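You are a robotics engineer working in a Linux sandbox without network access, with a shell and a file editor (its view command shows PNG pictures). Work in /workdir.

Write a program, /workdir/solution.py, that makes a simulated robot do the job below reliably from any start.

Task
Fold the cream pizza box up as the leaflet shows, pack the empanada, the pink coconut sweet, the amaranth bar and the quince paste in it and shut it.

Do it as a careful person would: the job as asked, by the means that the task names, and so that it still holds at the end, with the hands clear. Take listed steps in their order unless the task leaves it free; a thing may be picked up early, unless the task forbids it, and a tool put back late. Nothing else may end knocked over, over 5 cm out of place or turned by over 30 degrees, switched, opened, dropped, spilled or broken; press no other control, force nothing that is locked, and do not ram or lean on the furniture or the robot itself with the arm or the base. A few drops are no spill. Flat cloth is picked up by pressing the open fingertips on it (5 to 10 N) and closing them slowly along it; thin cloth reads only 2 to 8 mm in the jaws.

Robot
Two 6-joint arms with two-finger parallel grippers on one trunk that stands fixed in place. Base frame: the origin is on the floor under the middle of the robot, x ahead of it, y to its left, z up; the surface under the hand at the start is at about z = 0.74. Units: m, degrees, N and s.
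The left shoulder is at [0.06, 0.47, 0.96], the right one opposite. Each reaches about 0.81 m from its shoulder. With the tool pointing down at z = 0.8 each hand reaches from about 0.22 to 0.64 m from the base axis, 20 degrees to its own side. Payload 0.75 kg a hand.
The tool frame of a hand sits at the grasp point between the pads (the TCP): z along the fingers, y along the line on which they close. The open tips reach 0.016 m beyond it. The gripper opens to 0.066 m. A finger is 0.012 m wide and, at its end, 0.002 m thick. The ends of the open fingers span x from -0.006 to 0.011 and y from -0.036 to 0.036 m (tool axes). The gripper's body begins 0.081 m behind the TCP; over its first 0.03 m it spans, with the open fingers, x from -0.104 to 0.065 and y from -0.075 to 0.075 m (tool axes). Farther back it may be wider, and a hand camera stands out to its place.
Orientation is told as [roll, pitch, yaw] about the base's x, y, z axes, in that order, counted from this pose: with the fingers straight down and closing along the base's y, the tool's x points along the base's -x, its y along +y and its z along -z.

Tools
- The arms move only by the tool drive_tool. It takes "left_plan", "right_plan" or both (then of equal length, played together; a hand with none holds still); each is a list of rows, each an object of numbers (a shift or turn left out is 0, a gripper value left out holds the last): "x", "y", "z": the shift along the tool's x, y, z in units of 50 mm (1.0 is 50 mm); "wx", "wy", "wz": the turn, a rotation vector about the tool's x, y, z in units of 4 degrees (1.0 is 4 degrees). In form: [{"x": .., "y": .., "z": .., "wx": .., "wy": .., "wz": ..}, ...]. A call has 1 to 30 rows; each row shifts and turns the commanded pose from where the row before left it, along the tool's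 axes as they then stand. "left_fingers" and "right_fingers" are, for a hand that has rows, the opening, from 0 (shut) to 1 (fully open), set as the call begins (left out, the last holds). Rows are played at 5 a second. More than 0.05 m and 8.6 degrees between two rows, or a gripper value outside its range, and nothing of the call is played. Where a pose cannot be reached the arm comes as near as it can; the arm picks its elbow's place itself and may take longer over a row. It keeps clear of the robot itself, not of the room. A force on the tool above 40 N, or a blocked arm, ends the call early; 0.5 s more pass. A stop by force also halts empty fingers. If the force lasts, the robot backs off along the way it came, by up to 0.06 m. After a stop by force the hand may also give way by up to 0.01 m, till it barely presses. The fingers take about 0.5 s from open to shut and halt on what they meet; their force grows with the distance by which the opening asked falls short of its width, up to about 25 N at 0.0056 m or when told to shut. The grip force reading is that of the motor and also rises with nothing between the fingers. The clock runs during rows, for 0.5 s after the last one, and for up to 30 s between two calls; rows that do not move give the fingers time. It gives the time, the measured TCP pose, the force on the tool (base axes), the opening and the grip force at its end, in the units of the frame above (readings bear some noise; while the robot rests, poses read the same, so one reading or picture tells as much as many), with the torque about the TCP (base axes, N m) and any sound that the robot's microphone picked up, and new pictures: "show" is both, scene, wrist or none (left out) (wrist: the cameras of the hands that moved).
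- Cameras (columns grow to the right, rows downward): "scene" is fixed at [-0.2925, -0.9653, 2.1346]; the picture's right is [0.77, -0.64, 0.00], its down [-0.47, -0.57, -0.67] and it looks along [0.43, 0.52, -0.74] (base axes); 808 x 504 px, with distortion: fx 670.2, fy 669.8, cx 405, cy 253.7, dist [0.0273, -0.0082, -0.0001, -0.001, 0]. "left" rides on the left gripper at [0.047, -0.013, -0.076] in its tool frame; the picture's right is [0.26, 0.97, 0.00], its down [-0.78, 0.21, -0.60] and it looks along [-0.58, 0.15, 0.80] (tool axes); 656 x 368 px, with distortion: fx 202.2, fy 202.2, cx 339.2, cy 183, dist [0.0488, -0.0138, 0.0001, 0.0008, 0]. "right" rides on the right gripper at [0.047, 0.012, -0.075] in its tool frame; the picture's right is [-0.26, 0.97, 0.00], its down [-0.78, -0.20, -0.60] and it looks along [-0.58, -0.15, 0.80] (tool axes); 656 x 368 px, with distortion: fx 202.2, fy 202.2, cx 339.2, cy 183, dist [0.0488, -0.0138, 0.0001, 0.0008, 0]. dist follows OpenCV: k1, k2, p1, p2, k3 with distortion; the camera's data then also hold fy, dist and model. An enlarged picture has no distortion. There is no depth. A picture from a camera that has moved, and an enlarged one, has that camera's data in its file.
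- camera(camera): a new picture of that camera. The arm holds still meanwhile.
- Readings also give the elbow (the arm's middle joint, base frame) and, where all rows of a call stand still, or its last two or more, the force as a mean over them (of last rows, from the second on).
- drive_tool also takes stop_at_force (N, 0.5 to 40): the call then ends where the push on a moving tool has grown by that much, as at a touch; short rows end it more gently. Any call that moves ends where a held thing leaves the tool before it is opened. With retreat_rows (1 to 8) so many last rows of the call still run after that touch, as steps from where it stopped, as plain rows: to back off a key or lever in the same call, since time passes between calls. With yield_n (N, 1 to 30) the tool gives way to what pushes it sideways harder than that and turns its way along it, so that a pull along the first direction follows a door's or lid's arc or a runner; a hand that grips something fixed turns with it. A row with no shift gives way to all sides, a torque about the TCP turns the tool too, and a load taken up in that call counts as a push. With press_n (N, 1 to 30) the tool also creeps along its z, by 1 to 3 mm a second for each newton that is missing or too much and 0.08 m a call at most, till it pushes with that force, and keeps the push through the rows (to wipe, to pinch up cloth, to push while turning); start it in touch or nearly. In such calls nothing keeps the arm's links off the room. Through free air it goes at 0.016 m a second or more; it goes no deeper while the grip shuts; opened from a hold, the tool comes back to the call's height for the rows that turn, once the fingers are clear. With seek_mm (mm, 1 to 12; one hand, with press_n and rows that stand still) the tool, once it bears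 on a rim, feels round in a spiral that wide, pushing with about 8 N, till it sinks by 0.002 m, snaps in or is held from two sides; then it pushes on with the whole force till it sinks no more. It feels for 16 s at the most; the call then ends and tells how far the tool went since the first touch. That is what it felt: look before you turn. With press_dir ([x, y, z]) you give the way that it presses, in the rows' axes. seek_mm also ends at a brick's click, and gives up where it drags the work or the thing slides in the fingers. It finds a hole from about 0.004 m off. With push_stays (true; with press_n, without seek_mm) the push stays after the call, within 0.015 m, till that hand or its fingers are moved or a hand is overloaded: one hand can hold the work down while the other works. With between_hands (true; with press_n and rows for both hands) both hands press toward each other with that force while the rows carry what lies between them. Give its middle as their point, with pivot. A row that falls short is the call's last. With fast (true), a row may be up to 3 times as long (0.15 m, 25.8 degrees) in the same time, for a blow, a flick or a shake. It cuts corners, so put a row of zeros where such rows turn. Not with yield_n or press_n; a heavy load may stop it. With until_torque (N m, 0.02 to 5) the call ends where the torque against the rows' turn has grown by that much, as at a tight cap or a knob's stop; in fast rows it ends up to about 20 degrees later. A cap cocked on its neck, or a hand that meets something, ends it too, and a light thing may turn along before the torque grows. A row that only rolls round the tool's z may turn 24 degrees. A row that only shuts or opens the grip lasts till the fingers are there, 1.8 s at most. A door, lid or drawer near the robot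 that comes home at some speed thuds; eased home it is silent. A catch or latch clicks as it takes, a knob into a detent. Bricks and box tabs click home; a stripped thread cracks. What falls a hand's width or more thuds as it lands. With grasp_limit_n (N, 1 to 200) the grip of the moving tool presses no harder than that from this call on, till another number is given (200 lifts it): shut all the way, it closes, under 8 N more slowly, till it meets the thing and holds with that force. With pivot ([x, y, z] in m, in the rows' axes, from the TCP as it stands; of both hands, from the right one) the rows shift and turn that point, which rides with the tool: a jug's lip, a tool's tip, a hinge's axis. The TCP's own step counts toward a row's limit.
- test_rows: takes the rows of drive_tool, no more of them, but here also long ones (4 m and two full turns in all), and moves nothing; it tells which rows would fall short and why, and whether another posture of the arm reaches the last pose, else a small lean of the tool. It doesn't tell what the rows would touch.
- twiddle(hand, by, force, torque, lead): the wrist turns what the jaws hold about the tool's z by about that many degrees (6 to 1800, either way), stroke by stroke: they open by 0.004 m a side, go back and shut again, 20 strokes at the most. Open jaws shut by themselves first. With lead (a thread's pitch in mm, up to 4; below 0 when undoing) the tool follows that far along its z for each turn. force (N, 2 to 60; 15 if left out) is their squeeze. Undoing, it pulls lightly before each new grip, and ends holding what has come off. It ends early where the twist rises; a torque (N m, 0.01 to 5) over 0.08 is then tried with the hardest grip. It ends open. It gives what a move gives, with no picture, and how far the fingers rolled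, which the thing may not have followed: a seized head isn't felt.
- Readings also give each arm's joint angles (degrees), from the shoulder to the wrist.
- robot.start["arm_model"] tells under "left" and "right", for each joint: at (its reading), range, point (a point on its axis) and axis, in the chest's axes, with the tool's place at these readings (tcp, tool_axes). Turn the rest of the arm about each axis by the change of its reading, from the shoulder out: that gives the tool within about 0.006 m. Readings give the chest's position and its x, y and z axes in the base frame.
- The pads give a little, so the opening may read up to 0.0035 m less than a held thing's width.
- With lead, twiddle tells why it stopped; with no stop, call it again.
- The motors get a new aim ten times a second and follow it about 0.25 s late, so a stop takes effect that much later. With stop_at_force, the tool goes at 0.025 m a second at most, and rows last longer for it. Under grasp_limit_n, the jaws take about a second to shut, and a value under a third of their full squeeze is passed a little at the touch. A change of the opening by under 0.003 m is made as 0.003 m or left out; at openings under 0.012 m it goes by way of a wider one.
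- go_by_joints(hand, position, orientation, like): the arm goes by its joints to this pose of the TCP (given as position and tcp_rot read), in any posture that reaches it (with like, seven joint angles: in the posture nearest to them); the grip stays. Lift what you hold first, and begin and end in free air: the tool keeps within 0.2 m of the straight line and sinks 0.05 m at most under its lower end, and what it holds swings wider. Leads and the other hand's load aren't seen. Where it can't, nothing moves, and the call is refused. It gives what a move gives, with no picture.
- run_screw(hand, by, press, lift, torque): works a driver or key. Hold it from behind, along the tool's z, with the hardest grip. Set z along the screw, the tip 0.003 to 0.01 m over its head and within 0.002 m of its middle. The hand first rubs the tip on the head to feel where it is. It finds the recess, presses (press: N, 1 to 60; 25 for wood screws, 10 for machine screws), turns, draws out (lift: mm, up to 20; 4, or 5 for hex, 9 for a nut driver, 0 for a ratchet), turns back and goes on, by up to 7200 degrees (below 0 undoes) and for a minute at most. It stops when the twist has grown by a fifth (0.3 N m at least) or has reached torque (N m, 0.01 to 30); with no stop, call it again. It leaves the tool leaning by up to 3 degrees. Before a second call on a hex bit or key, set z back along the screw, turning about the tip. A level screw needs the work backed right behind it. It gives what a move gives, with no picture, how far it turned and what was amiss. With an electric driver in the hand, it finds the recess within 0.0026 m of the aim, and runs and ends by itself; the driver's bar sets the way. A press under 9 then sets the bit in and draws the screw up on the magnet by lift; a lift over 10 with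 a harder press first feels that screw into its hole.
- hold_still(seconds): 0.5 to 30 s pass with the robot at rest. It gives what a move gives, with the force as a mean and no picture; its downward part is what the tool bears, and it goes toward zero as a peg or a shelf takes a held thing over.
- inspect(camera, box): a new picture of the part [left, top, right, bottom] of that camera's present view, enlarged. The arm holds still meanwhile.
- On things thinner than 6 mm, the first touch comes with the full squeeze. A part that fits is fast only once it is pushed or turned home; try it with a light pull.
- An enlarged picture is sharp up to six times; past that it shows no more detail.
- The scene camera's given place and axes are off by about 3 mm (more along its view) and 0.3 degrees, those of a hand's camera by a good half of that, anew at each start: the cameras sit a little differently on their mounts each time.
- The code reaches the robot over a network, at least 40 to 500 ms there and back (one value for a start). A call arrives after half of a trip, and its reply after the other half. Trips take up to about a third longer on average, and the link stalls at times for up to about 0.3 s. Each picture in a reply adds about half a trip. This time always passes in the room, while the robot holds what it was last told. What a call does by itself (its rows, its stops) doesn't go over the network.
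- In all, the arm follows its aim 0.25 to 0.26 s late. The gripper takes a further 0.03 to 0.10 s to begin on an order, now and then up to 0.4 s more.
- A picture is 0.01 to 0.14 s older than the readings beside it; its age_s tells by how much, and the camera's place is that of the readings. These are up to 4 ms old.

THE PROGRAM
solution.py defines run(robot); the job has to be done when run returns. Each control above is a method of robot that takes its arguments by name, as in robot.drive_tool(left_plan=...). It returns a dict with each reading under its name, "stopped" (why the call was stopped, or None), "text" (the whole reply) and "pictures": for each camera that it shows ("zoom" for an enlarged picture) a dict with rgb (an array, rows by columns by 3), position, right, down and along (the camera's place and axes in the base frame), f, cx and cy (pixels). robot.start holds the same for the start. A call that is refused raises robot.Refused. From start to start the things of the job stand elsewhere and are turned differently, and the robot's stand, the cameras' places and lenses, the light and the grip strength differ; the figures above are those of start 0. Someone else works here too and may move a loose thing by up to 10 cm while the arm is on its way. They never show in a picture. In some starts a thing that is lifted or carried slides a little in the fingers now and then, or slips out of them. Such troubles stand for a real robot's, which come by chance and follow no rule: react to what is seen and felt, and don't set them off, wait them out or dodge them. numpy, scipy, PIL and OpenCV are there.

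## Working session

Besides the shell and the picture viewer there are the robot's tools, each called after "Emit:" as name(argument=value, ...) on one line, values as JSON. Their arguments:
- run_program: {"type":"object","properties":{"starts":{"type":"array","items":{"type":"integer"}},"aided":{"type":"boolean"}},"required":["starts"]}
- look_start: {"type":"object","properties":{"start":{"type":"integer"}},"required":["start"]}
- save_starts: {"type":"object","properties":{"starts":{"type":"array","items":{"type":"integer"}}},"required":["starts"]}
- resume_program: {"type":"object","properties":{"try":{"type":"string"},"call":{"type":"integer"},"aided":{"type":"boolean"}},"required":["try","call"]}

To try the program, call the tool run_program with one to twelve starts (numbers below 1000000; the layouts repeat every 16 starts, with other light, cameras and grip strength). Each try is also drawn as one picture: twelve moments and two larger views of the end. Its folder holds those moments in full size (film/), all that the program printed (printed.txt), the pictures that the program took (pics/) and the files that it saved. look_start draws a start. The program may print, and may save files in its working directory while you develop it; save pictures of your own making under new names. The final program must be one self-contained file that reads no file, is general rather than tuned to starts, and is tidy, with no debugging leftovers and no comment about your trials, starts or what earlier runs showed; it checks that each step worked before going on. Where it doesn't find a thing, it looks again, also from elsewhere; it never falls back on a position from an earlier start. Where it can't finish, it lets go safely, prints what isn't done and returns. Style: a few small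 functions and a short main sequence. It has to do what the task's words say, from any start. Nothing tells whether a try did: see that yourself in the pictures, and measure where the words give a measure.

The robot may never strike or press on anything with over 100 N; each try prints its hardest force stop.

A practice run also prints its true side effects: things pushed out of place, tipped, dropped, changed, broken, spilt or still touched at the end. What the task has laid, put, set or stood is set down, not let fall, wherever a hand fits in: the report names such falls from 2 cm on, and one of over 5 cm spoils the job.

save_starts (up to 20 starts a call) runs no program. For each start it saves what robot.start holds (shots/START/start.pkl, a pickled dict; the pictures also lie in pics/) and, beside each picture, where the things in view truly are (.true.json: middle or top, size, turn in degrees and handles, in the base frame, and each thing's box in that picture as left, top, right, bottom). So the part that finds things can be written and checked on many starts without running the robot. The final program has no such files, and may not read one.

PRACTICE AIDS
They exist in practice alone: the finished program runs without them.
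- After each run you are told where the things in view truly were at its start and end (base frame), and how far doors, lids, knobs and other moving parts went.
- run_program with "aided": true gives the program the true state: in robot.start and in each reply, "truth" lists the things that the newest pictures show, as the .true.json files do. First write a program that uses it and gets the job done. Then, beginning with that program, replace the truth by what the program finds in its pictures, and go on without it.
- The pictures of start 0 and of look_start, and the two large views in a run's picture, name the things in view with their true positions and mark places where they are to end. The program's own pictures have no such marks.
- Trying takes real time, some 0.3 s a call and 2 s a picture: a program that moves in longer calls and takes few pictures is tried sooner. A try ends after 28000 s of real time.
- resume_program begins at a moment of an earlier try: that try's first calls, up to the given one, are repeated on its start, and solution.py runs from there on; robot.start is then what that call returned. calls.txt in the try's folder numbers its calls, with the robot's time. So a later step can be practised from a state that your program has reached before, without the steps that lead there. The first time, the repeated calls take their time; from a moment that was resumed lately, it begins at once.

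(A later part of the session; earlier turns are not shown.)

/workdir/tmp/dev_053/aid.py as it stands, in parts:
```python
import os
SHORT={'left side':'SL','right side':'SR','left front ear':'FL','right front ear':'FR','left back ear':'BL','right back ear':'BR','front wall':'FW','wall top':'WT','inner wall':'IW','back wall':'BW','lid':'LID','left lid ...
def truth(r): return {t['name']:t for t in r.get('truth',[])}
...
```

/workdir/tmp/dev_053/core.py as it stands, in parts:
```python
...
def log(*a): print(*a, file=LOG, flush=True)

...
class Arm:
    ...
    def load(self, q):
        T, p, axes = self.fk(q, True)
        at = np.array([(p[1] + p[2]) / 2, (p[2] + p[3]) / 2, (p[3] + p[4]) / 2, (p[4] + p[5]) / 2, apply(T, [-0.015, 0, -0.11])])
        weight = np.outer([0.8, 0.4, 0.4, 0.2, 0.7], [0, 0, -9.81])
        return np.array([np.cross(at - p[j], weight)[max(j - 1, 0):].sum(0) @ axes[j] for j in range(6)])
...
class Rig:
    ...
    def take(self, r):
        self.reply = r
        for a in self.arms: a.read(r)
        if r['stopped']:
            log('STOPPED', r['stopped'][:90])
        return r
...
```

View /workdir/tmp/a.png

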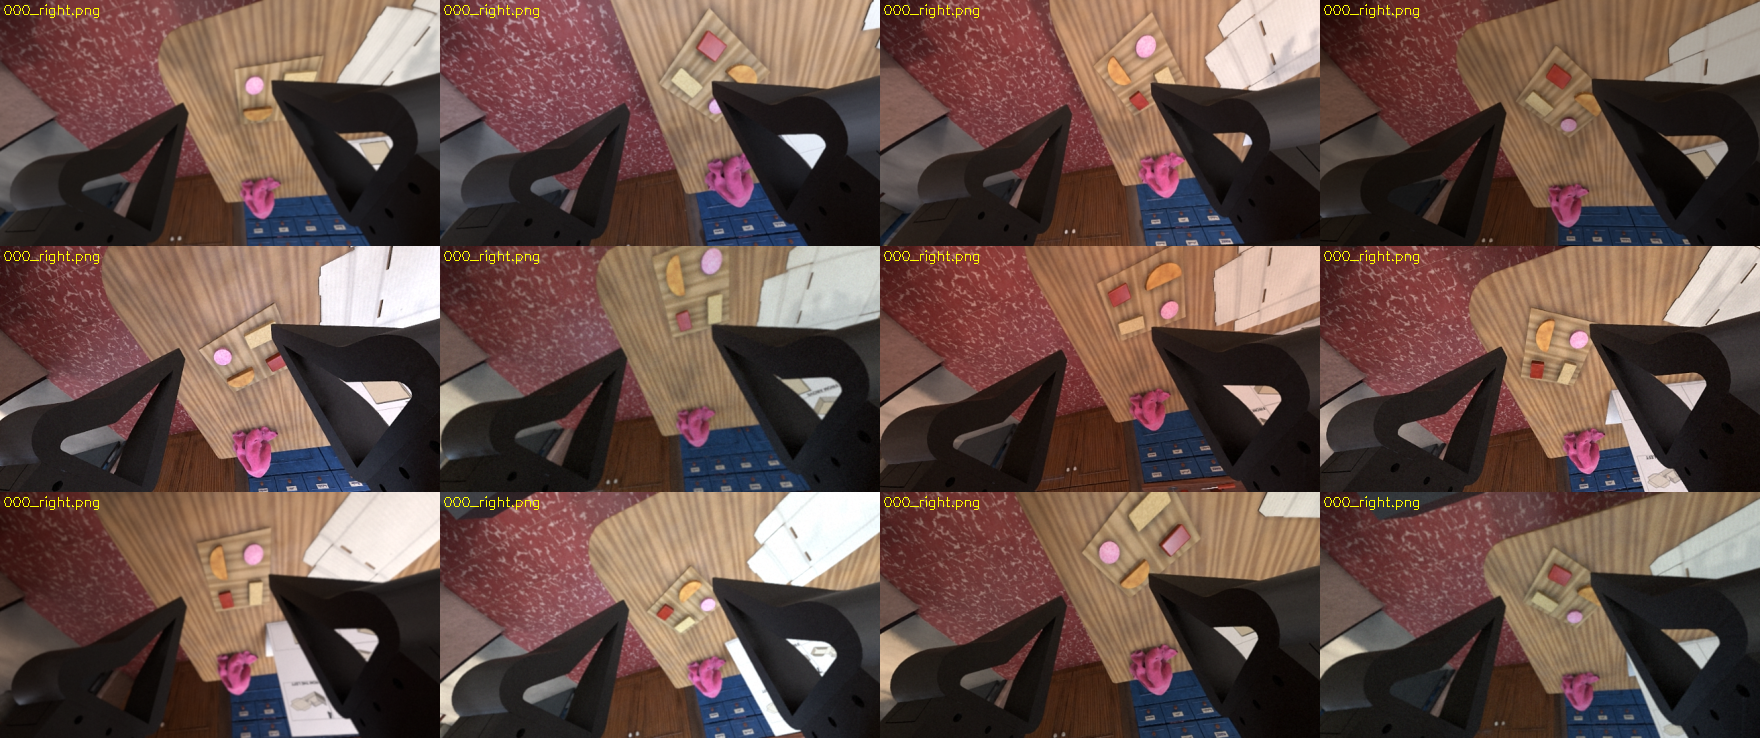

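```bash
mkdir -p /workdir/src && cd /workdir/src && cat > 1_base.py <<'E'
"""Fold the pizza box as its leaflet shows, pack the four sweets in it and shut it.

Lengths are in mm and angles in degrees. A place on the box is (u, v, z): u across it, v from the
front wall toward the lid, z up from the table. The hand cameras first calibrate the arms on the flat
blank and then follow the box and its creases with a model of its panels.
"""
import re

import cv2
import numpy as np
from scipy.optimize import least_squares
from scipy.spatial.transform import Rotation

X, Y, Z = np.eye(3)
DOWN = np.diag([-1.0, 1.0, -1.0])
TIP = np.array([3.0, 0.0, 16.0])
TABLE = 740.0


class Mishap(Exception):
    """A step did not work out."""


def require(condition, otherwise):
    if not condition:
        raise Mishap(otherwise)


# ---------------------------------------------------------------- poses

def pose(p=(0, 0, 0), R=np.eye(3)):
    T = np.eye(4)
    T[:3, :3], T[:3, 3] = R, p
    return T


def turn(axis, angle=1.0):
    return cv2.Rodrigues(np.radians(np.asarray(axis, float) * angle))[0]


def about(point, axis, angle):
    R = turn(axis, angle)
    return pose(point - R @ point, R)


def rotation(R):
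    return np.degrees(Rotation.from_matrix(R).as_rotvec())


def twist(x):
    return pose(x[:3], turn(x[3:6]))


def untwist(T):
    return np.r_[T[:3, 3], rotation(T[:3, :3])]


def inv(T):
    return pose(-T[:3, :3].T @ T[:3, 3], T[:3, :3].T)


def apply(T, points):
    return np.asarray(points) @ T[:3, :3].T + T[:3, 3]


def blend(A, B, share):
    return A @ twist(share * untwist(inv(A) @ B))


def gap(A, B):
    """Distance and angle between two poses."""
    return np.linalg.norm(untwist(inv(A) @ B).reshape(2, 3), axis=1)


def up(T, height):
    return pose([0, 0, height]) @ T


def on_table(x, y, yaw=0.0):
    return pose([x, y, TABLE], turn(Z, yaw))


def heading(T):
    return np.degrees(np.arctan2(T[1, 0], T[0, 0]))


def cs(angle):
    return np.array([np.cos(np.radians(angle)), np.sin(np.radians(angle))])


def bearing(d):
    return np.degrees(np.arctan2(d[1], d[0]))


def unit(v):
    return v / np.maximum(np.linalg.norm(v, axis=-1, keepdims=True), 1e-9)


E
cat > 2_arm.py <<'E'
# ---------------------------------------------------------------- arms

class Arm:
    """One arm, with its calibration. Poses are where the tool truly is, not where it is read."""

    FRICTION = np.array([0.14, 0.47, 0.47, 0.14, 0.24, 0.15])
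    FRICTION_PER_NM = np.array([0, 0.085, 0, 0, 0, 0])
    SAG = np.array([0, -0.1, -0.1, 0, 0, 0])
    SAG_PER_NM = np.array([0, -0.17, -0.05, -0.3, -0.1, 0])
    GIVE_PER_NM = np.array([0.6, 0.23, 0.25, 1.5, 1.0, 1.5])

    def __init__(self, robot, hand):
        self.robot, self.hand, self.other = robot, hand, None
        self.side = 1 if hand == 'left' else -1
        model, chest = robot.start['arm_model'][hand], np.array(robot.start['chest position'])
        self.used = [i for i, (low, high) in enumerate(model['range']) if high > low]
        self.q0, self.axes = np.array(model['at'])[self.used], unit(np.array(model['axis'])[self.used])
        self.low, self.high = np.array(model['range'])[self.used].T
        self.pivots = 1000 * (np.array(model['point'])[self.used] + chest)
        self.tool = pose(1000 * (model['tcp'] + chest), Rotation.from_matrix(np.array(model['tool_axes']).T).as_matrix())
        self.offsets, self.base, self.mount = np.zeros(6), np.eye(4), np.eye(4)
        self.gains = white_balance(robot.start['pictures'][hand]['rgb'])
        self.read(robot.start)
        self.aim, self.sent, self.way, self.heard = self.q, None, np.zeros(6), ''

    def chain(self, q):
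        """The tool's pose, and each joint's place and axis."""
        T, pivots, axes = np.eye(4), [], []
        for pivot, axis, angle in zip(self.pivots, self.axes, q - self.q0):
            pivots.append(apply(T, pivot))
            axes.append(T[:3, :3] @ axis)
            T = T @ about(pivot, axis, angle)
        return T @ self.tool, np.array(pivots), np.array(axes)

    def fk(self, q):
        return self.chain(q)[0]

    def jacobian(self, q):
        T, pivots, axes = self.chain(q)
        return T, np.vstack([np.cross(axes, T[:3, 3] - pivots).T / 1000, axes.T])

    def ik(self, goal, q):
        for _ in range(40):
            T, J = self.jacobian(q)
            error = np.r_[(goal[:3, 3] - T[:3, 3]) / 1000, np.radians(rotation(goal[:3, :3] @ T[:3, :3].T))]
            if np.abs(error).max() < 1e-6:
                break
            step = np.degrees(np.linalg.solve(J.T @ J + 1e-6 * np.eye(6), J.T @ error))
            q = np.clip(q + step * min(1, 17 / np.abs(step).max()), self.low, self.high)
        return q

    def true(self, q):
        return self.base @ self.fk(q + self.offsets)

    def joints(self, T, near=None):
        """Joint readings for a pose, by default in the usual elbow-up posture."""
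        if near is None:
            toward = bearing(T[:2, 3] - self.pivots[1, :2])
            spin = (self.side * (heading(-T) - toward) + 180) % 360 - 180
            near = np.array([-self.side * toward, 30, 70, 0, 80, spin])
        q = self.ik(inv(self.base) @ T, near + self.offsets) - self.offsets
        require(gap(self.true(q), T)[0] < 1, f'the {self.hand} hand cannot reach there')
        return q

    @property
    def T(self):
        return self.true(self.q)

    @property
    def goal(self):
        return self.true(self.aim)

    def tip(self, finger):
        """Where the tip of the finger on the tool's +y (1) or -y (-1) side is."""
        return apply(self.T, TIP + [0, finger * self.width / 2, 0])

    def read(self, reply):
        get = lambda name: np.array(reply[f'{self.hand}_{name}'])
        T = pose(1000 * get('position'), Rotation.from_euler('xyz', get('tcp_rot'), degrees=True).as_matrix() @ DOWN)
        self.q = self.ik(T, get('joint angles')[self.used])
        self.width = 1000 * float(get('grip_width'))

    def call(self, control, **arguments):
        """Use one of the robot's controls; tell why it was stopped, if it was."""
        try:
            reply = getattr(self.robot, control)(**arguments)
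        except self.robot.Refused as refusal:
            self.sent = None
            raise Mishap(f'a move of the {self.hand} hand was refused') from refusal
        self.read(reply)
        self.other.read(reply)
        self.heard += ' '.join(re.findall('heard.*', reply['text']))
        return reply['stopped'] or ''

    def send(self, T):
        """Set the commanded pose outright."""
        like = np.zeros(7)
        like[self.used] = self.ik(T, self.q)
        angles = Rotation.from_matrix(T[:3, :3] @ DOWN).as_euler('xyz', degrees=True)
        self.sent = None
        for _ in range(4):
            if not self.call('go_by_joints', hand=self.hand, position=(T[:3, 3] / 1000).tolist(),
                             orientation=angles.tolist(), like=like.tolist()):
                self.sent = T
                return
        raise Mishap(f'the {self.hand} hand is blocked')

    def torques(self, q):
        """What the arm's own weight asks of each joint, in N m."""
        T, pivots, axes = self.chain(q)
        centres = np.vstack([(pivots[1:5] + pivots[2:]) / 2, apply(T, [-15, 0, -110])])
        weights = np.outer([0.8, 0.4, 0.4, 0.2, 0.7], -9.81 * Z)
        return np.array([np.cross(centres - pivots[j], weights)[max(j - 1, 0):].sum(0) @ axes[j] for j in range(6)]) / 1000

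    def lead(self, q, push):
        """The command that brings the soft joints to q, pushing with a force there."""
        self.way = np.clip(self.way + (q - self.aim) / 0.06, -1, 1)
        self.aim, torques = q, self.torques(q)
        ahead = self.way * (self.FRICTION + self.FRICTION_PER_NM * np.abs(torques))
        if push is not None:
            J = self.jacobian(q)[1]
            upward = np.linalg.lstsq(J.T, ahead / self.GIVE_PER_NM, rcond=None)[0][2]
            ahead = ahead + self.GIVE_PER_NM * (J[:3].T @ (push - 0.6 * upward * Z))
        return self.fk(q + ahead + self.SAG + self.SAG_PER_NM * torques)

    def move(self, path, step=25, rate=6, grip=None, limit=None, push=None, rest=0):
        """Pass through the poses in rows of at most step mm and rate degrees, then rest for some rows."""
        if self.sent is None:
            self.aim, self.way = self.q, np.zeros(6)
            self.send(self.fk(self.q))
        last, aim, joints = self.goal, self.aim, []
        for goal in path if isinstance(path, list) else [path]:
            count = max(1, int(np.ceil((gap(last, goal) / [step, rate]).max() - 1e-6)))
            for i in range(count):
                aim = self.joints(blend(last, goal, (i + 1) / count), aim)
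                joints.append(aim)
            last = goal
        commands = [self.sent]
        for q in joints:
            T = self.lead(q, push)
            commands.append(blend(commands[-1], T, 1 / max(1, *gap(commands[-1], T) / [48, 8.3])))
        options = {} if grip is None else {f'{self.hand}_fingers': float(np.clip(grip / 66, 0, 1))}
        if limit is not None:
            options['grasp_limit_n'] = limit
        self.play(commands[1:] + commands[-1:] * rest, options)

    def play(self, commands, options):
        while commands:
            batch = commands[:30]
            steps = [untwist(inv(A) @ B) / [50, 50, 50, 4, 4, 4] for A, B in zip([self.sent] + batch, batch)]
            rows = [dict(zip(('x', 'y', 'z', 'wx', 'wy', 'wz'), step.tolist())) for step in steps]
            stopped = self.call('drive_tool', **{f'{self.hand}_plan': rows}, **options)
            self.sent = batch[-1]
            if 'left the tool' in stopped:
                row = re.search(r'row (\d+)', stopped)
                batch = batch[:max(int(row[1]), 1)] if row else batch
                self.send(batch[-1])
            elif stopped:
                self.sent = None
                raise Mishap(f'the {self.hand} hand met something')
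            commands = commands[len(batch):]

    def travel(self, T, height=120, **options):
        """Rise till the tool is that high over the table, cross over and come down to T."""
        start, end = (up(P, max(TABLE + height - P[2, 3], 0)) for P in (self.goal, T))
        first = self.joints(start, self.aim)
        last = self.joints(end)
        if start[2, 3] > self.goal[2, 3] + 1 and options:
            self.move(start)
        count = int(np.ceil(max(np.abs(last - first).max() / 10, 1)))
        self.move([self.true(q) for q in np.linspace(first, last, count + 1)] + [T], step=30, rate=7, **options)

    def wait(self, seconds):
        self.call('hold_still', seconds=seconds)

    def view(self):
        picture = self.robot.camera(camera=self.hand)['pictures'][self.hand]
        return View(picture, self.gains, self.T @ inv(self.fk(self.q)), self.mount)


E
cat > 3_view.py <<'E'
# ---------------------------------------------------------------- pictures

WOOD = np.array([1.0, 0.77, 0.585])


def white_balance(rgb):
    """Gains that give the wooden table its standard colour."""
    r, g, b = rgb.astype(float).transpose(2, 0, 1)
    wood = (r > 90) & (r < 245) & (g > 0.62 * r) & (b < 0.7 * r)
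    return WOOD / np.median(rgb[wood] / r[wood, None], axis=0) if wood.sum() > 500 else np.ones(3)


class View:
    """A picture, with its camera's corrected pose and a measure of how much each pixel looks like card."""

    def __init__(self, picture, gains, correction=np.eye(4), mount=np.eye(4)):
        axes = Rotation.from_matrix(np.array([picture[k] for k in ('right', 'down', 'along')]).T).as_matrix()
        self.read = pose(1000 * np.array(picture['position']), axes)
        self.T = correction @ self.read @ mount
        self.focal = np.array([picture['f'], picture.get('fy', picture['f'])])
        self.centre = np.array([picture['cx'], picture['cy']])
        self.distortion = picture.get('dist', np.zeros(5))
        self.rgb = cv2.GaussianBlur((picture['rgb'] * gains).astype(np.float32), (0, 0), 0.6)
        red, blue = self.rgb[..., 0], self.rgb[..., 2]
        self.card = blue - 0.5 * red
        self.light = cv2.GaussianBlur(red, (0, 0), 4) + 20
        robot = ((red < 0.42 * np.percentile(red, 95)) & (blue > 0.72 * red) | (red < 30)).astype(np.uint8)
        robot = cv2.morphologyEx(robot, cv2.MORPH_OPEN, np.ones((5, 5)))
        self.clear = 1 - cv2.dilate(robot, np.ones((7, 7))).astype(np.float32)

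    def project(self, points):
        local = apply(inv(self.T), points)
        x, y = np.moveaxis(local[..., :2] / np.maximum(local[..., 2:], 1), -1, 0)
        k1, k2, p1, p2 = self.distortion[:4]
        r = np.minimum(x * x + y * y, 4.5)
        scale = 1 + k1 * r + k2 * r * r
        x, y = x * scale + 2 * p1 * x * y + p2 * (r + 2 * x * x), y * scale + 2 * p2 * x * y + p1 * (r + 2 * y * y)
        return np.stack([x, y], -1) * self.focal + self.centre

    @staticmethod
    def sample(image, pixels):
        flat = np.clip(pixels, -9, 9999).reshape(-1, pixels.shape[-2], 2).astype(np.float32)
        return cv2.remap(image, flat, None, cv2.INTER_LINEAR).reshape(pixels.shape[:-1] + image.shape[2:])


E
cat > 4_box.py <<'E'
# ---------------------------------------------------------------- the box

def mirrored(half):
    return half + [(-u, v) for u, v in reversed(half)]


def list_panels():
    """Each panel of the flat blank: its parent, a point on its crease, its outward bearing and its outline."""
    panels = {
        'floor': (None, (0, 0), 0, mirrored([(81.5, -86.5), (81.5, 86.7)])),
        'front wall': ('floor', (0, -86.5), -90, mirrored([(82.6, -135.6), (82.6, -86.5)])),
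        'wall top': ('front wall', (0, -135.6), -90, mirrored([(78.7, -142.4), (78.7, -135.6)])),
        'inner wall': ('wall top', (0, -142.4), -90, mirrored(
            [(28, -190.8), (28, -193.8), (61, -193.8), (61, -190.8), (75.5, -190.8), (78.7, -142.4)])),
        'back wall': ('floor', (0, 86.7), 90, mirrored([(81.5, 86.7), (81.5, 135.6)])),
        'lid': ('back wall', (0, 135.6), 90, mirrored([(77.3, 135.6), (77.3, 299)])),
        'flap': ('lid', (0, 299), 90, mirrored([(72.3, 299), (60.9, 339.2)])),
    }
    for name, s in (('left', -1), ('right', 1)):
        out, side = 90 - 90 * s, f'{name} side'
        placed = lambda outline: [(s * u, v) for u, v in outline[::s]]
        panels[side] = ('floor', (s * 81.5, 0), out, placed([(81.5, -83.2), (130.7, -83.2), (130.7, 83.2), (81.5, 83.2)]))
        panels[f'{name} front ear'] = (side, (s * 106, -83.2), -90, placed(
            [(84.5, -83.2), (84.5, -144.2), (118.6, -144.2), (128.7, -123.5), (128.7, -83.2)]))
        panels[f'{name} back ear'] = (side, (s * 106, 83.2), 90, placed(
            [(84.5, 83.2), (128.7, 83.2), (128.7, 119), (118.6, 138.6), (84.5, 138.6)]))
        panels[f'{name} wing'] = ('lid', (s * 77.3, 217), out, placed(
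            [(77.3, 140.2), (88, 143.8), (98, 152.2), (109, 168), (118, 186), (118, 275), (77.3, 291.5)]))
    return panels


PANELS = list_panels()
NAMES = list(PANELS)
PARENTS = [NAMES.index(parent) if parent else -1 for parent, *_ in PANELS.values()]
CREASES = [(np.r_[point, 1.5], np.cross(np.r_[cs(out), 0], Z)) for _, point, out, _ in PANELS.values()]


def draw_blank():
    blank = np.full((1400, 1400), -1, np.int16)
    for i, (*_, outline) in enumerate(PANELS.values()):
        cv2.fillPoly(blank, [np.round(2 * np.array(outline) + 700).astype(np.int32)], i)
    return blank


BLANK = draw_blank()


def panel_at(points):
    """Which panel holds these points of the flat blank; -1 for none."""
    cells = np.clip(np.round(2 * points[..., :2] + 700), 0, 1399).astype(int)
    return BLANK[cells[..., 1], cells[..., 0]]


def list_edges():
    """Short pieces of the outlines: panel, middle, half the piece, outward normal, and the crease it lies on or 0."""
    edges = []
    for i, (*_, outline) in enumerate(PANELS.values()):
        corners = np.c_[outline, np.full(len(outline), 1.5)]
        for a, b in zip(corners, np.roll(corners, -1, axis=0)):
            count, out = round(np.linalg.norm(b - a) / 11), np.cross(unit(b - a), Z)
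            for k in range(count):
                middle = a + (b - a) * (k + 0.5) / count
                j = panel_at(middle + 1.2 * out)
                crease = max(i, j) if j >= 0 and PARENTS[max(i, j)] == min(i, j) else 0
                edges.append((i, middle, (b - a) / count / 2, out, crease))
    return [np.array(column) for column in zip(*edges)]


EDGES = list_edges()


class Box:
    """What is believed about the box: its pose, each crease's angle, and the doubt about each."""

    OFFSETS = np.arange(-36, 36.1, 0.5)

    def __init__(self, T):
        self.T, self.angles, self.doubts = T, np.zeros(len(NAMES)), np.full(len(NAMES), 0.3)

    def __getitem__(self, name):
        return self.angles[NAMES.index(name)]

    def doubt(self, name):
        return self.doubts[NAMES.index(name)]

    def expect(self, name, angle=None, doubt=12):
        i = NAMES.index(name)
        self.angles[i], self.doubts[i] = self.angles[i] if angle is None else angle, doubt

    def frames(self):
        """For each panel, the pose that takes its points from the flat blank to where they are."""
        frames = [self.T]
        for parent, crease, angle in zip(PARENTS[1:], CREASES[1:], self.angles[1:]):
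            frames.append(frames[parent] @ about(*crease, angle))
        return np.array(frames)

    def depths(self, eye, rays):
        """How far each ray from the eye goes till it meets each panel."""
        depths = []
        for i, frame in enumerate(self.frames()):
            start, along = apply(inv(frame), eye), rays @ frame[:3, :3]
            depth = (1.5 - start[2]) / np.where(np.abs(along[:, 2]) < 1e-6, 1e-6, along[:, 2])
            depths.append(np.where((depth > 0) & (panel_at(start + depth[:, None] * along) == i), depth, np.inf))
        return np.array(depths).T

    def outline(self, eye):
        """The pieces of edge seen from the eye: panel, middle, half the piece, outward direction, and
        whether card gives way to something else there (1), the reverse (-1), or only the shade changes (0)."""
        panel, middle, half, out, crease = EDGES
        frames = self.frames()[panel]
        half, out = (np.einsum('nij,nj->ni', frames[:, :3, :3], v) for v in (half, out))
        middle = np.einsum('nij,nj->ni', frames[:, :3, :3], middle) + frames[:, :3, 3]
        ray = unit(middle - eye)
        slant = -(ray * frames[:, :3, 2]).sum(1)
        facing = np.sign(slant)[:, None] * frames[:, :3, 2]
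        cut = (crease == 0) & ((ray * out).sum(1) < -0.25)
        across = unit(np.cross(half, ray))
        across *= np.sign((across * (out - cut[:, None] * facing)).sum(1))[:, None]
        inset = np.where((crease > 0) & (slant > 0), 1.5 * np.tan(np.radians(self.angles[crease].clip(0, 110)) / 2), 0)
        near = middle + 1.5 * facing - inset[:, None] * out
        others = np.arange(len(NAMES)) != panel[:, None]
        front = np.where(others, self.depths(eye, unit(near - eye)), np.inf).min(1)
        seen = front > np.linalg.norm(near - eye, axis=1) - 1
        backed = np.isfinite(np.where(others, self.depths(eye, unit(middle + 3.5 * across - eye)), np.inf).min(1))
        faces = seen & (cut | (np.abs(slant) > 0.15)) & ((crease == 0) | (self.angles[crease] > 35))
        rims = seen & cut & backed & (self.angles[panel] > 10)
        kind = np.where(cut | ~backed, 1, 0)
        return [np.concatenate([a[faces], b[rims]]) for a, b in zip(
            (panel, near, half, across, kind), (panel, middle - 1.5 * facing, half, across, -kind))]

    def evidence(self, view):
        """For each piece of edge in view: the log odds of its lying at each offset across itself, and how the
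        offset changes with the box's pose and angles."""
        panel, middle, half, across, kind = self.outline(view.T[:3, 3])
        pixel = view.project(middle)
        inside = (np.abs(pixel / view.rgb.shape[1::-1] - 0.5) < 0.53).all(1) & (apply(inv(view.T), middle)[:, 2] > 25)
        inside &= np.linalg.norm(view.project(middle + half) - pixel, axis=1) > 1.2
        require(inside.sum() >= 12, 'the box is out of sight')
        panel, middle, half, across, kind, pixel = (a[inside] for a in (panel, middle, half, across, kind, pixel))
        along = view.project(middle + half) - pixel
        normal = unit(along[:, ::-1] * [1, -1])
        normal *= np.sign(((view.project(middle + across) - pixel) * normal).sum(1))[:, None]
        spots = (pixel[:, None, None] + np.linspace(-0.8, 0.8, 5)[:, None, None] * along[:, None, None]
                 + self.OFFSETS[:, None] * normal[:, None, None])
        reach = 1.1 * normal[:, None, None]
        step = (view.sample(view.card, spots - reach) - view.sample(view.card, spots + reach)).mean(1)
        step /= view.sample(view.light, spots).mean(1) + 1
        step = np.where(kind[:, None] == 0, 0.6 * np.abs(step), kind[:, None] * step)
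        odds = np.log(0.4 + (np.maximum(step, 0) / 0.045) ** 2) * np.where(kind == 0, 0.5, 1)[:, None]
        odds *= view.sample(view.clear, spots).min(1) > 0.99
        frames, moves = self.frames(), np.zeros((len(panel), 6 + len(NAMES), 3))
        moves[:, :3] = self.T[:3, :3].T
        moves[:, 3:6] = np.radians(np.cross(self.T[:3, :3].T, (middle - self.T[:3, 3])[:, None]))
        moved = panel.copy()
        while (moved > 0).any():
            for i in np.unique(moved[moved > 0]):
                point, axis = apply(frames[i], CREASES[i][0]), frames[i][:3, :3] @ CREASES[i][1]
                moves[moved == i, 6 + i] = np.radians(np.cross(axis, middle[moved == i] - point))
            moved = np.take(PARENTS, np.maximum(moved, 0))
        slopes = ((view.project(middle[:, None] + 0.1 * moves) - pixel[:, None]) * normal[:, None]).sum(2) / 0.1
        return odds, slopes

    def track(self, view, play):
        """Fit the pose, which may be off by play (three shifts, three turns), and the angles to a picture.
        Gives the share of the edges that were found and how sharply the pose is known."""
        doubts, change = np.r_[play, self.doubts], np.zeros(6 + len(NAMES))
        for blur in (1, 0.4, 0.1):
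            odds, slopes = self.evidence(view)
            step, found, information = best_change(odds, slopes, -change, doubts, blur, self.OFFSETS)
            self.T, self.angles, change = self.T @ twist(step), self.angles + step[6:], change + step
        spread = np.linalg.inv(information)
        self.doubts = np.minimum(np.sqrt(np.diag(spread))[6:], self.doubts)
        return found, spread[:6, :6]


def best_change(odds, slopes, prior, doubts, blur, offsets):
    """The change of state that lays the edges where the picture has them, with the share found and the information."""
    rows, likelihood = np.arange(len(odds)), np.exp(odds)

    def score(change, fixed):
        """Rate changes of state, allowing for the parts of it that are not settled yet."""
        width = np.sqrt(((slopes * doubts * blur * ~fixed) ** 2).sum(1) + 0.8).clip(0, 12)
        levels = 0.9 * 1.5 ** np.arange(8)
        stack = np.array([cv2.GaussianBlur(likelihood, (0, 1), 2 * w) for w in levels])
        table = np.log(stack[np.abs(np.log(width[:, None] / levels)).argmin(1), rows]).clip(None, 2.2)
        table[:, [0, -1]] = 0
        cells = np.clip(np.round((change @ slopes.T - offsets[0]) * 2), 0, len(offsets) - 1).astype(int)
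        return 0.5 * table[rows, cells].sum(1) - 0.5 * (((change - prior) / doubts) ** 2).sum(1)

    change, fixed = np.zeros(len(doubts)), np.zeros(len(doubts), bool)
    moving = np.abs(slopes * doubts).max(0) > 1
    for group in [[0, 1, 5]] + [[i] for i in np.flatnonzero(moving[6:]) + 6]:
        grid = np.stack(np.meshgrid(*[np.linspace(-3, 3, 19 if len(group) > 1 else 91)] * len(group)), -1)
        trials = np.tile(change, (grid.size // len(group), 1))
        trials[:, group] += grid.reshape(-1, len(group)) * doubts[group] * max(blur, 0.4)
        fixed[group] = True
        change = trials[score(trials, fixed).argmax()]
    tilt = np.sqrt(((slopes * doubts * blur)[:, 2:5] ** 2).sum(1))
    for share in (1, 0.7, 0.5, 0.3, 0.2, 0.1, 0, 0):
        width = (1 + share * (1.5 + tilt))[:, None]
        miss = offsets - (slopes @ change)[:, None]
        belief = np.maximum(likelihood - 1.2, 0).clip(0, 400) * np.exp(-0.5 * (miss / width) ** 2) / (5 * width)
        strength = belief.sum(1)
        weight = strength / (strength + 1.5)
        information = slopes.T @ (slopes * weight[:, None]) / 2 + np.diag(doubts ** -2.0)
        pull = slopes.T @ ((belief * miss).sum(1) / (strength + 1.5)) / 2 + (prior - change) / doubts ** 2
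        change = change + np.linalg.solve(information, pull)
    clear = odds[rows, np.abs(miss).argmin(1)] != 0
    return change, (strength[clear] > 0.5).sum() / (clear.sum() + 5), information


E
cat > /workdir/vt.py <<'E'
"""Offline helpers for the tracker."""
import pickle,sys,time,glob,json
for f in sorted(glob.glob('/workdir/src/[1-5]_*.py')): exec(compile(open(f).read(),f,'exec'))
np.set_printoptions(precision=1,suppress=True,linewidth=200)
def tname(n): return 'cream pizza box '+{'flap':'lid flap','left wing':'left lid wing','right wing':'right lid wing'}.get(n,n)
SH=dict(zip(NAMES,'- FW WT IW BW LID LF SL FL BL WL SR FR BR WR'.split()))
def overlay(view,box,s=2):
    im=cv2.resize(view.rgb.clip(0,255).astype(np.uint8)[...,::-1],None,fx=s,fy=s,interpolation=cv2.INTER_CUBIC).copy()
    m=cv2.resize(view.clear,None,fx=s,fy=s)<0.5; im[m]=im[m]//2+np.array([50,0,0],np.uint8)
    panel,mid,half,across,kind=box.outline(view.T[:3,3])
    ok=apply(inv(view.T),mid)[:,2]>25
    for a,b,k in zip(view.project(mid-0.4*half)[ok],view.project(mid+0.4*half)[ok],kind[ok]):
        if np.abs(a).max()<2000: cv2.line(im,tuple(np.round(((a+.5)*s-.5)*16).astype(int)),tuple(np.round(((b+.5)*s-.5)*16).astype(int)),{1:(0,255,0),0:(0,0,255),-1:(255,255,0)}[k],1,cv2.LINE_AA,4)
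    return im
def sheet(ims,cols,out='/workdir/tmp/a.png'):
    while len(ims)%cols: ims.append(np.zeros_like(ims[0]))
    cv2.imwrite(out,np.vstack([np.hstack(ims[r:r+cols]) for r in range(0,len(ims),cols)]))
E
cat > /workdir/tmp/t1.py <<'E'
exec(open('/workdir/vt.py').read())
st=pickle.load(open('/workdir/shots/1/start.pkl','rb')); ims=[]; rng=np.random.default_rng(0)
KN={'055':dict(SL=84.7,SR=83.1,FL=78.8,FR=79.5,BL=63.4,BR=66.7,IW=28.6),'054':dict(SL=88.9,SR=88.8,FL=90,FR=90,BL=88.4,BR=89,FW=89.6,WT=77.3,IW=101.7,BW=42.6,LID=6.8,LF=59.2,WL=93.9,WR=93)}
for run in KN:
    B,data=pickle.load(open(f'/workdir/runs/{run}_start1/views.pkl','rb')); B=B.copy(); B[:3,3]*=1000
    for h,C,c,tr in data:
        C=C.copy(); C[:3,3]*=1000; v=View(c,white_balance(st['pictures'][h]['rgb']),C)
        A=np.array([KN[run].get(SH[n],0.) for n in NAMES]); E=[]
        for k in range(8):
            b=Box(B@twist(rng.normal(size=6)*[4,4,0,0,0,1.5])); b.doubts=np.where(A>0,8 if run=='055' else np.where([SH[n] in('BW','LID','LF','BL','BR') for n in NAMES],8,1.),0.3); b.angles=A+rng.normal(size=15)*b.doubts
            t=time.time(); f,S=b.track(v,[4,4,1,.3,.3,1.5]); t=time.time()-t
            E.append(np.r_[untwist(inv(B)@b.T)[[0,1,2,5]],b.angles-A,f])
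        E=np.array(E); m=np.median(E,0); w=np.abs(E-m).max(0)
        print(run,h[0],'%.2fs f%.2f'%(t,m[-1]),m[:4],w[:4],' '.join('%s%+.0f~%.0f(%.1f)'%(SH[n],m[4+i],w[4+i],b.doubts[i]) for i,n in enumerate(NAMES) if A[i]>0 and (b.doubts[i]<5 and (run=='055' or SH[n] in('BW','LID','LF','BL','BR')))))
        ims.append(overlay(v,b,1.4))
sheet([ims[i] for i in (1,2,3,4,9,10)],2)
E
cd /workdir && python3 tmp/t1.py
```

```text
055 l 0.13s f0.19 [-1.5 -0.   0.1  0.3] [0.8 4.1 0.5 1.1] SL+0~1(1.8) BL-0~14(4.9) SR+0~9(4.3)
055 r 0.19s f0.65 [ 2.7  0.9 -0.1 -0.9] [2.8 1.  0.5 1. ] IW+0~7(3.4) SL-4~4(2.1) SR+2~3(0.6) FR-2~2(1.4)
055 r 0.14s f0.54 [-1.9 -1.2 -0.2  0.7] [1.5 1.  0.5 0.8] IW-6~18(3.3) SL-0~1(1.2) FL+1~24(0.6) SR-1~1(1.1) FR+1~1(0.9)
055 r 0.26s f0.37 [ 0.7 -1.9 -0.2  0.4] [0.7 1.8 0.1 0.4] SL+0~24(1.0) FL-0~1(0.9) SR-0~0(1.2) FR-1~2(0.9)
055 r 0.30s f0.56 [ 0.7  0.7 -0.3  0.3] [1.  1.5 0.8 0.2] SL+0~1(1.7) FL-1~1(1.0) SR-0~15(1.6) FR-1~6(1.3) BR+3~13(4.8)
055 r 0.16s f0.70 [-1.3 -1.6 -0.   0.4] [1.  1.  0.2 0.4] FL+1~11(1.6) SR-1~2(2.3) FR-1~1(0.8)
054 l 0.03s f0.28 [-1.   0.3  0.   0.6] [ 7.1 11.2  0.1  1.6] BW+6~16(4.9)
054 r 0.14s f0.13 [-0.6  0.9 -0.3  0.3] [1.3 3.2 0.6 1.5] 
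054 r 0.21s f0.27 [-1.6 -2.3  0.3  0.5] [1.9 1.4 0.8 0.3] BL+1~14(4.8)
054 r 0.46s f0.28 [ 0.8 -2.9  0.   0.2] [1.2 7.4 0.7 0.6] BW+1~9(3.3) LID+0~4(4.9) BR+2~7(2.3)
054 r 0.31s f0.34 [ 0.3 -1.9 -0.1  0.2] [0.8 3.5 0.6 0.6] BW-1~13(4.8) BL-1~3(1.9) BR-1~3(1.9)
054 r 0.04s f0.29 [-0.4 -3.2 -0.1 -0.3] [1.1 2.3 0.3 2. ] 
```

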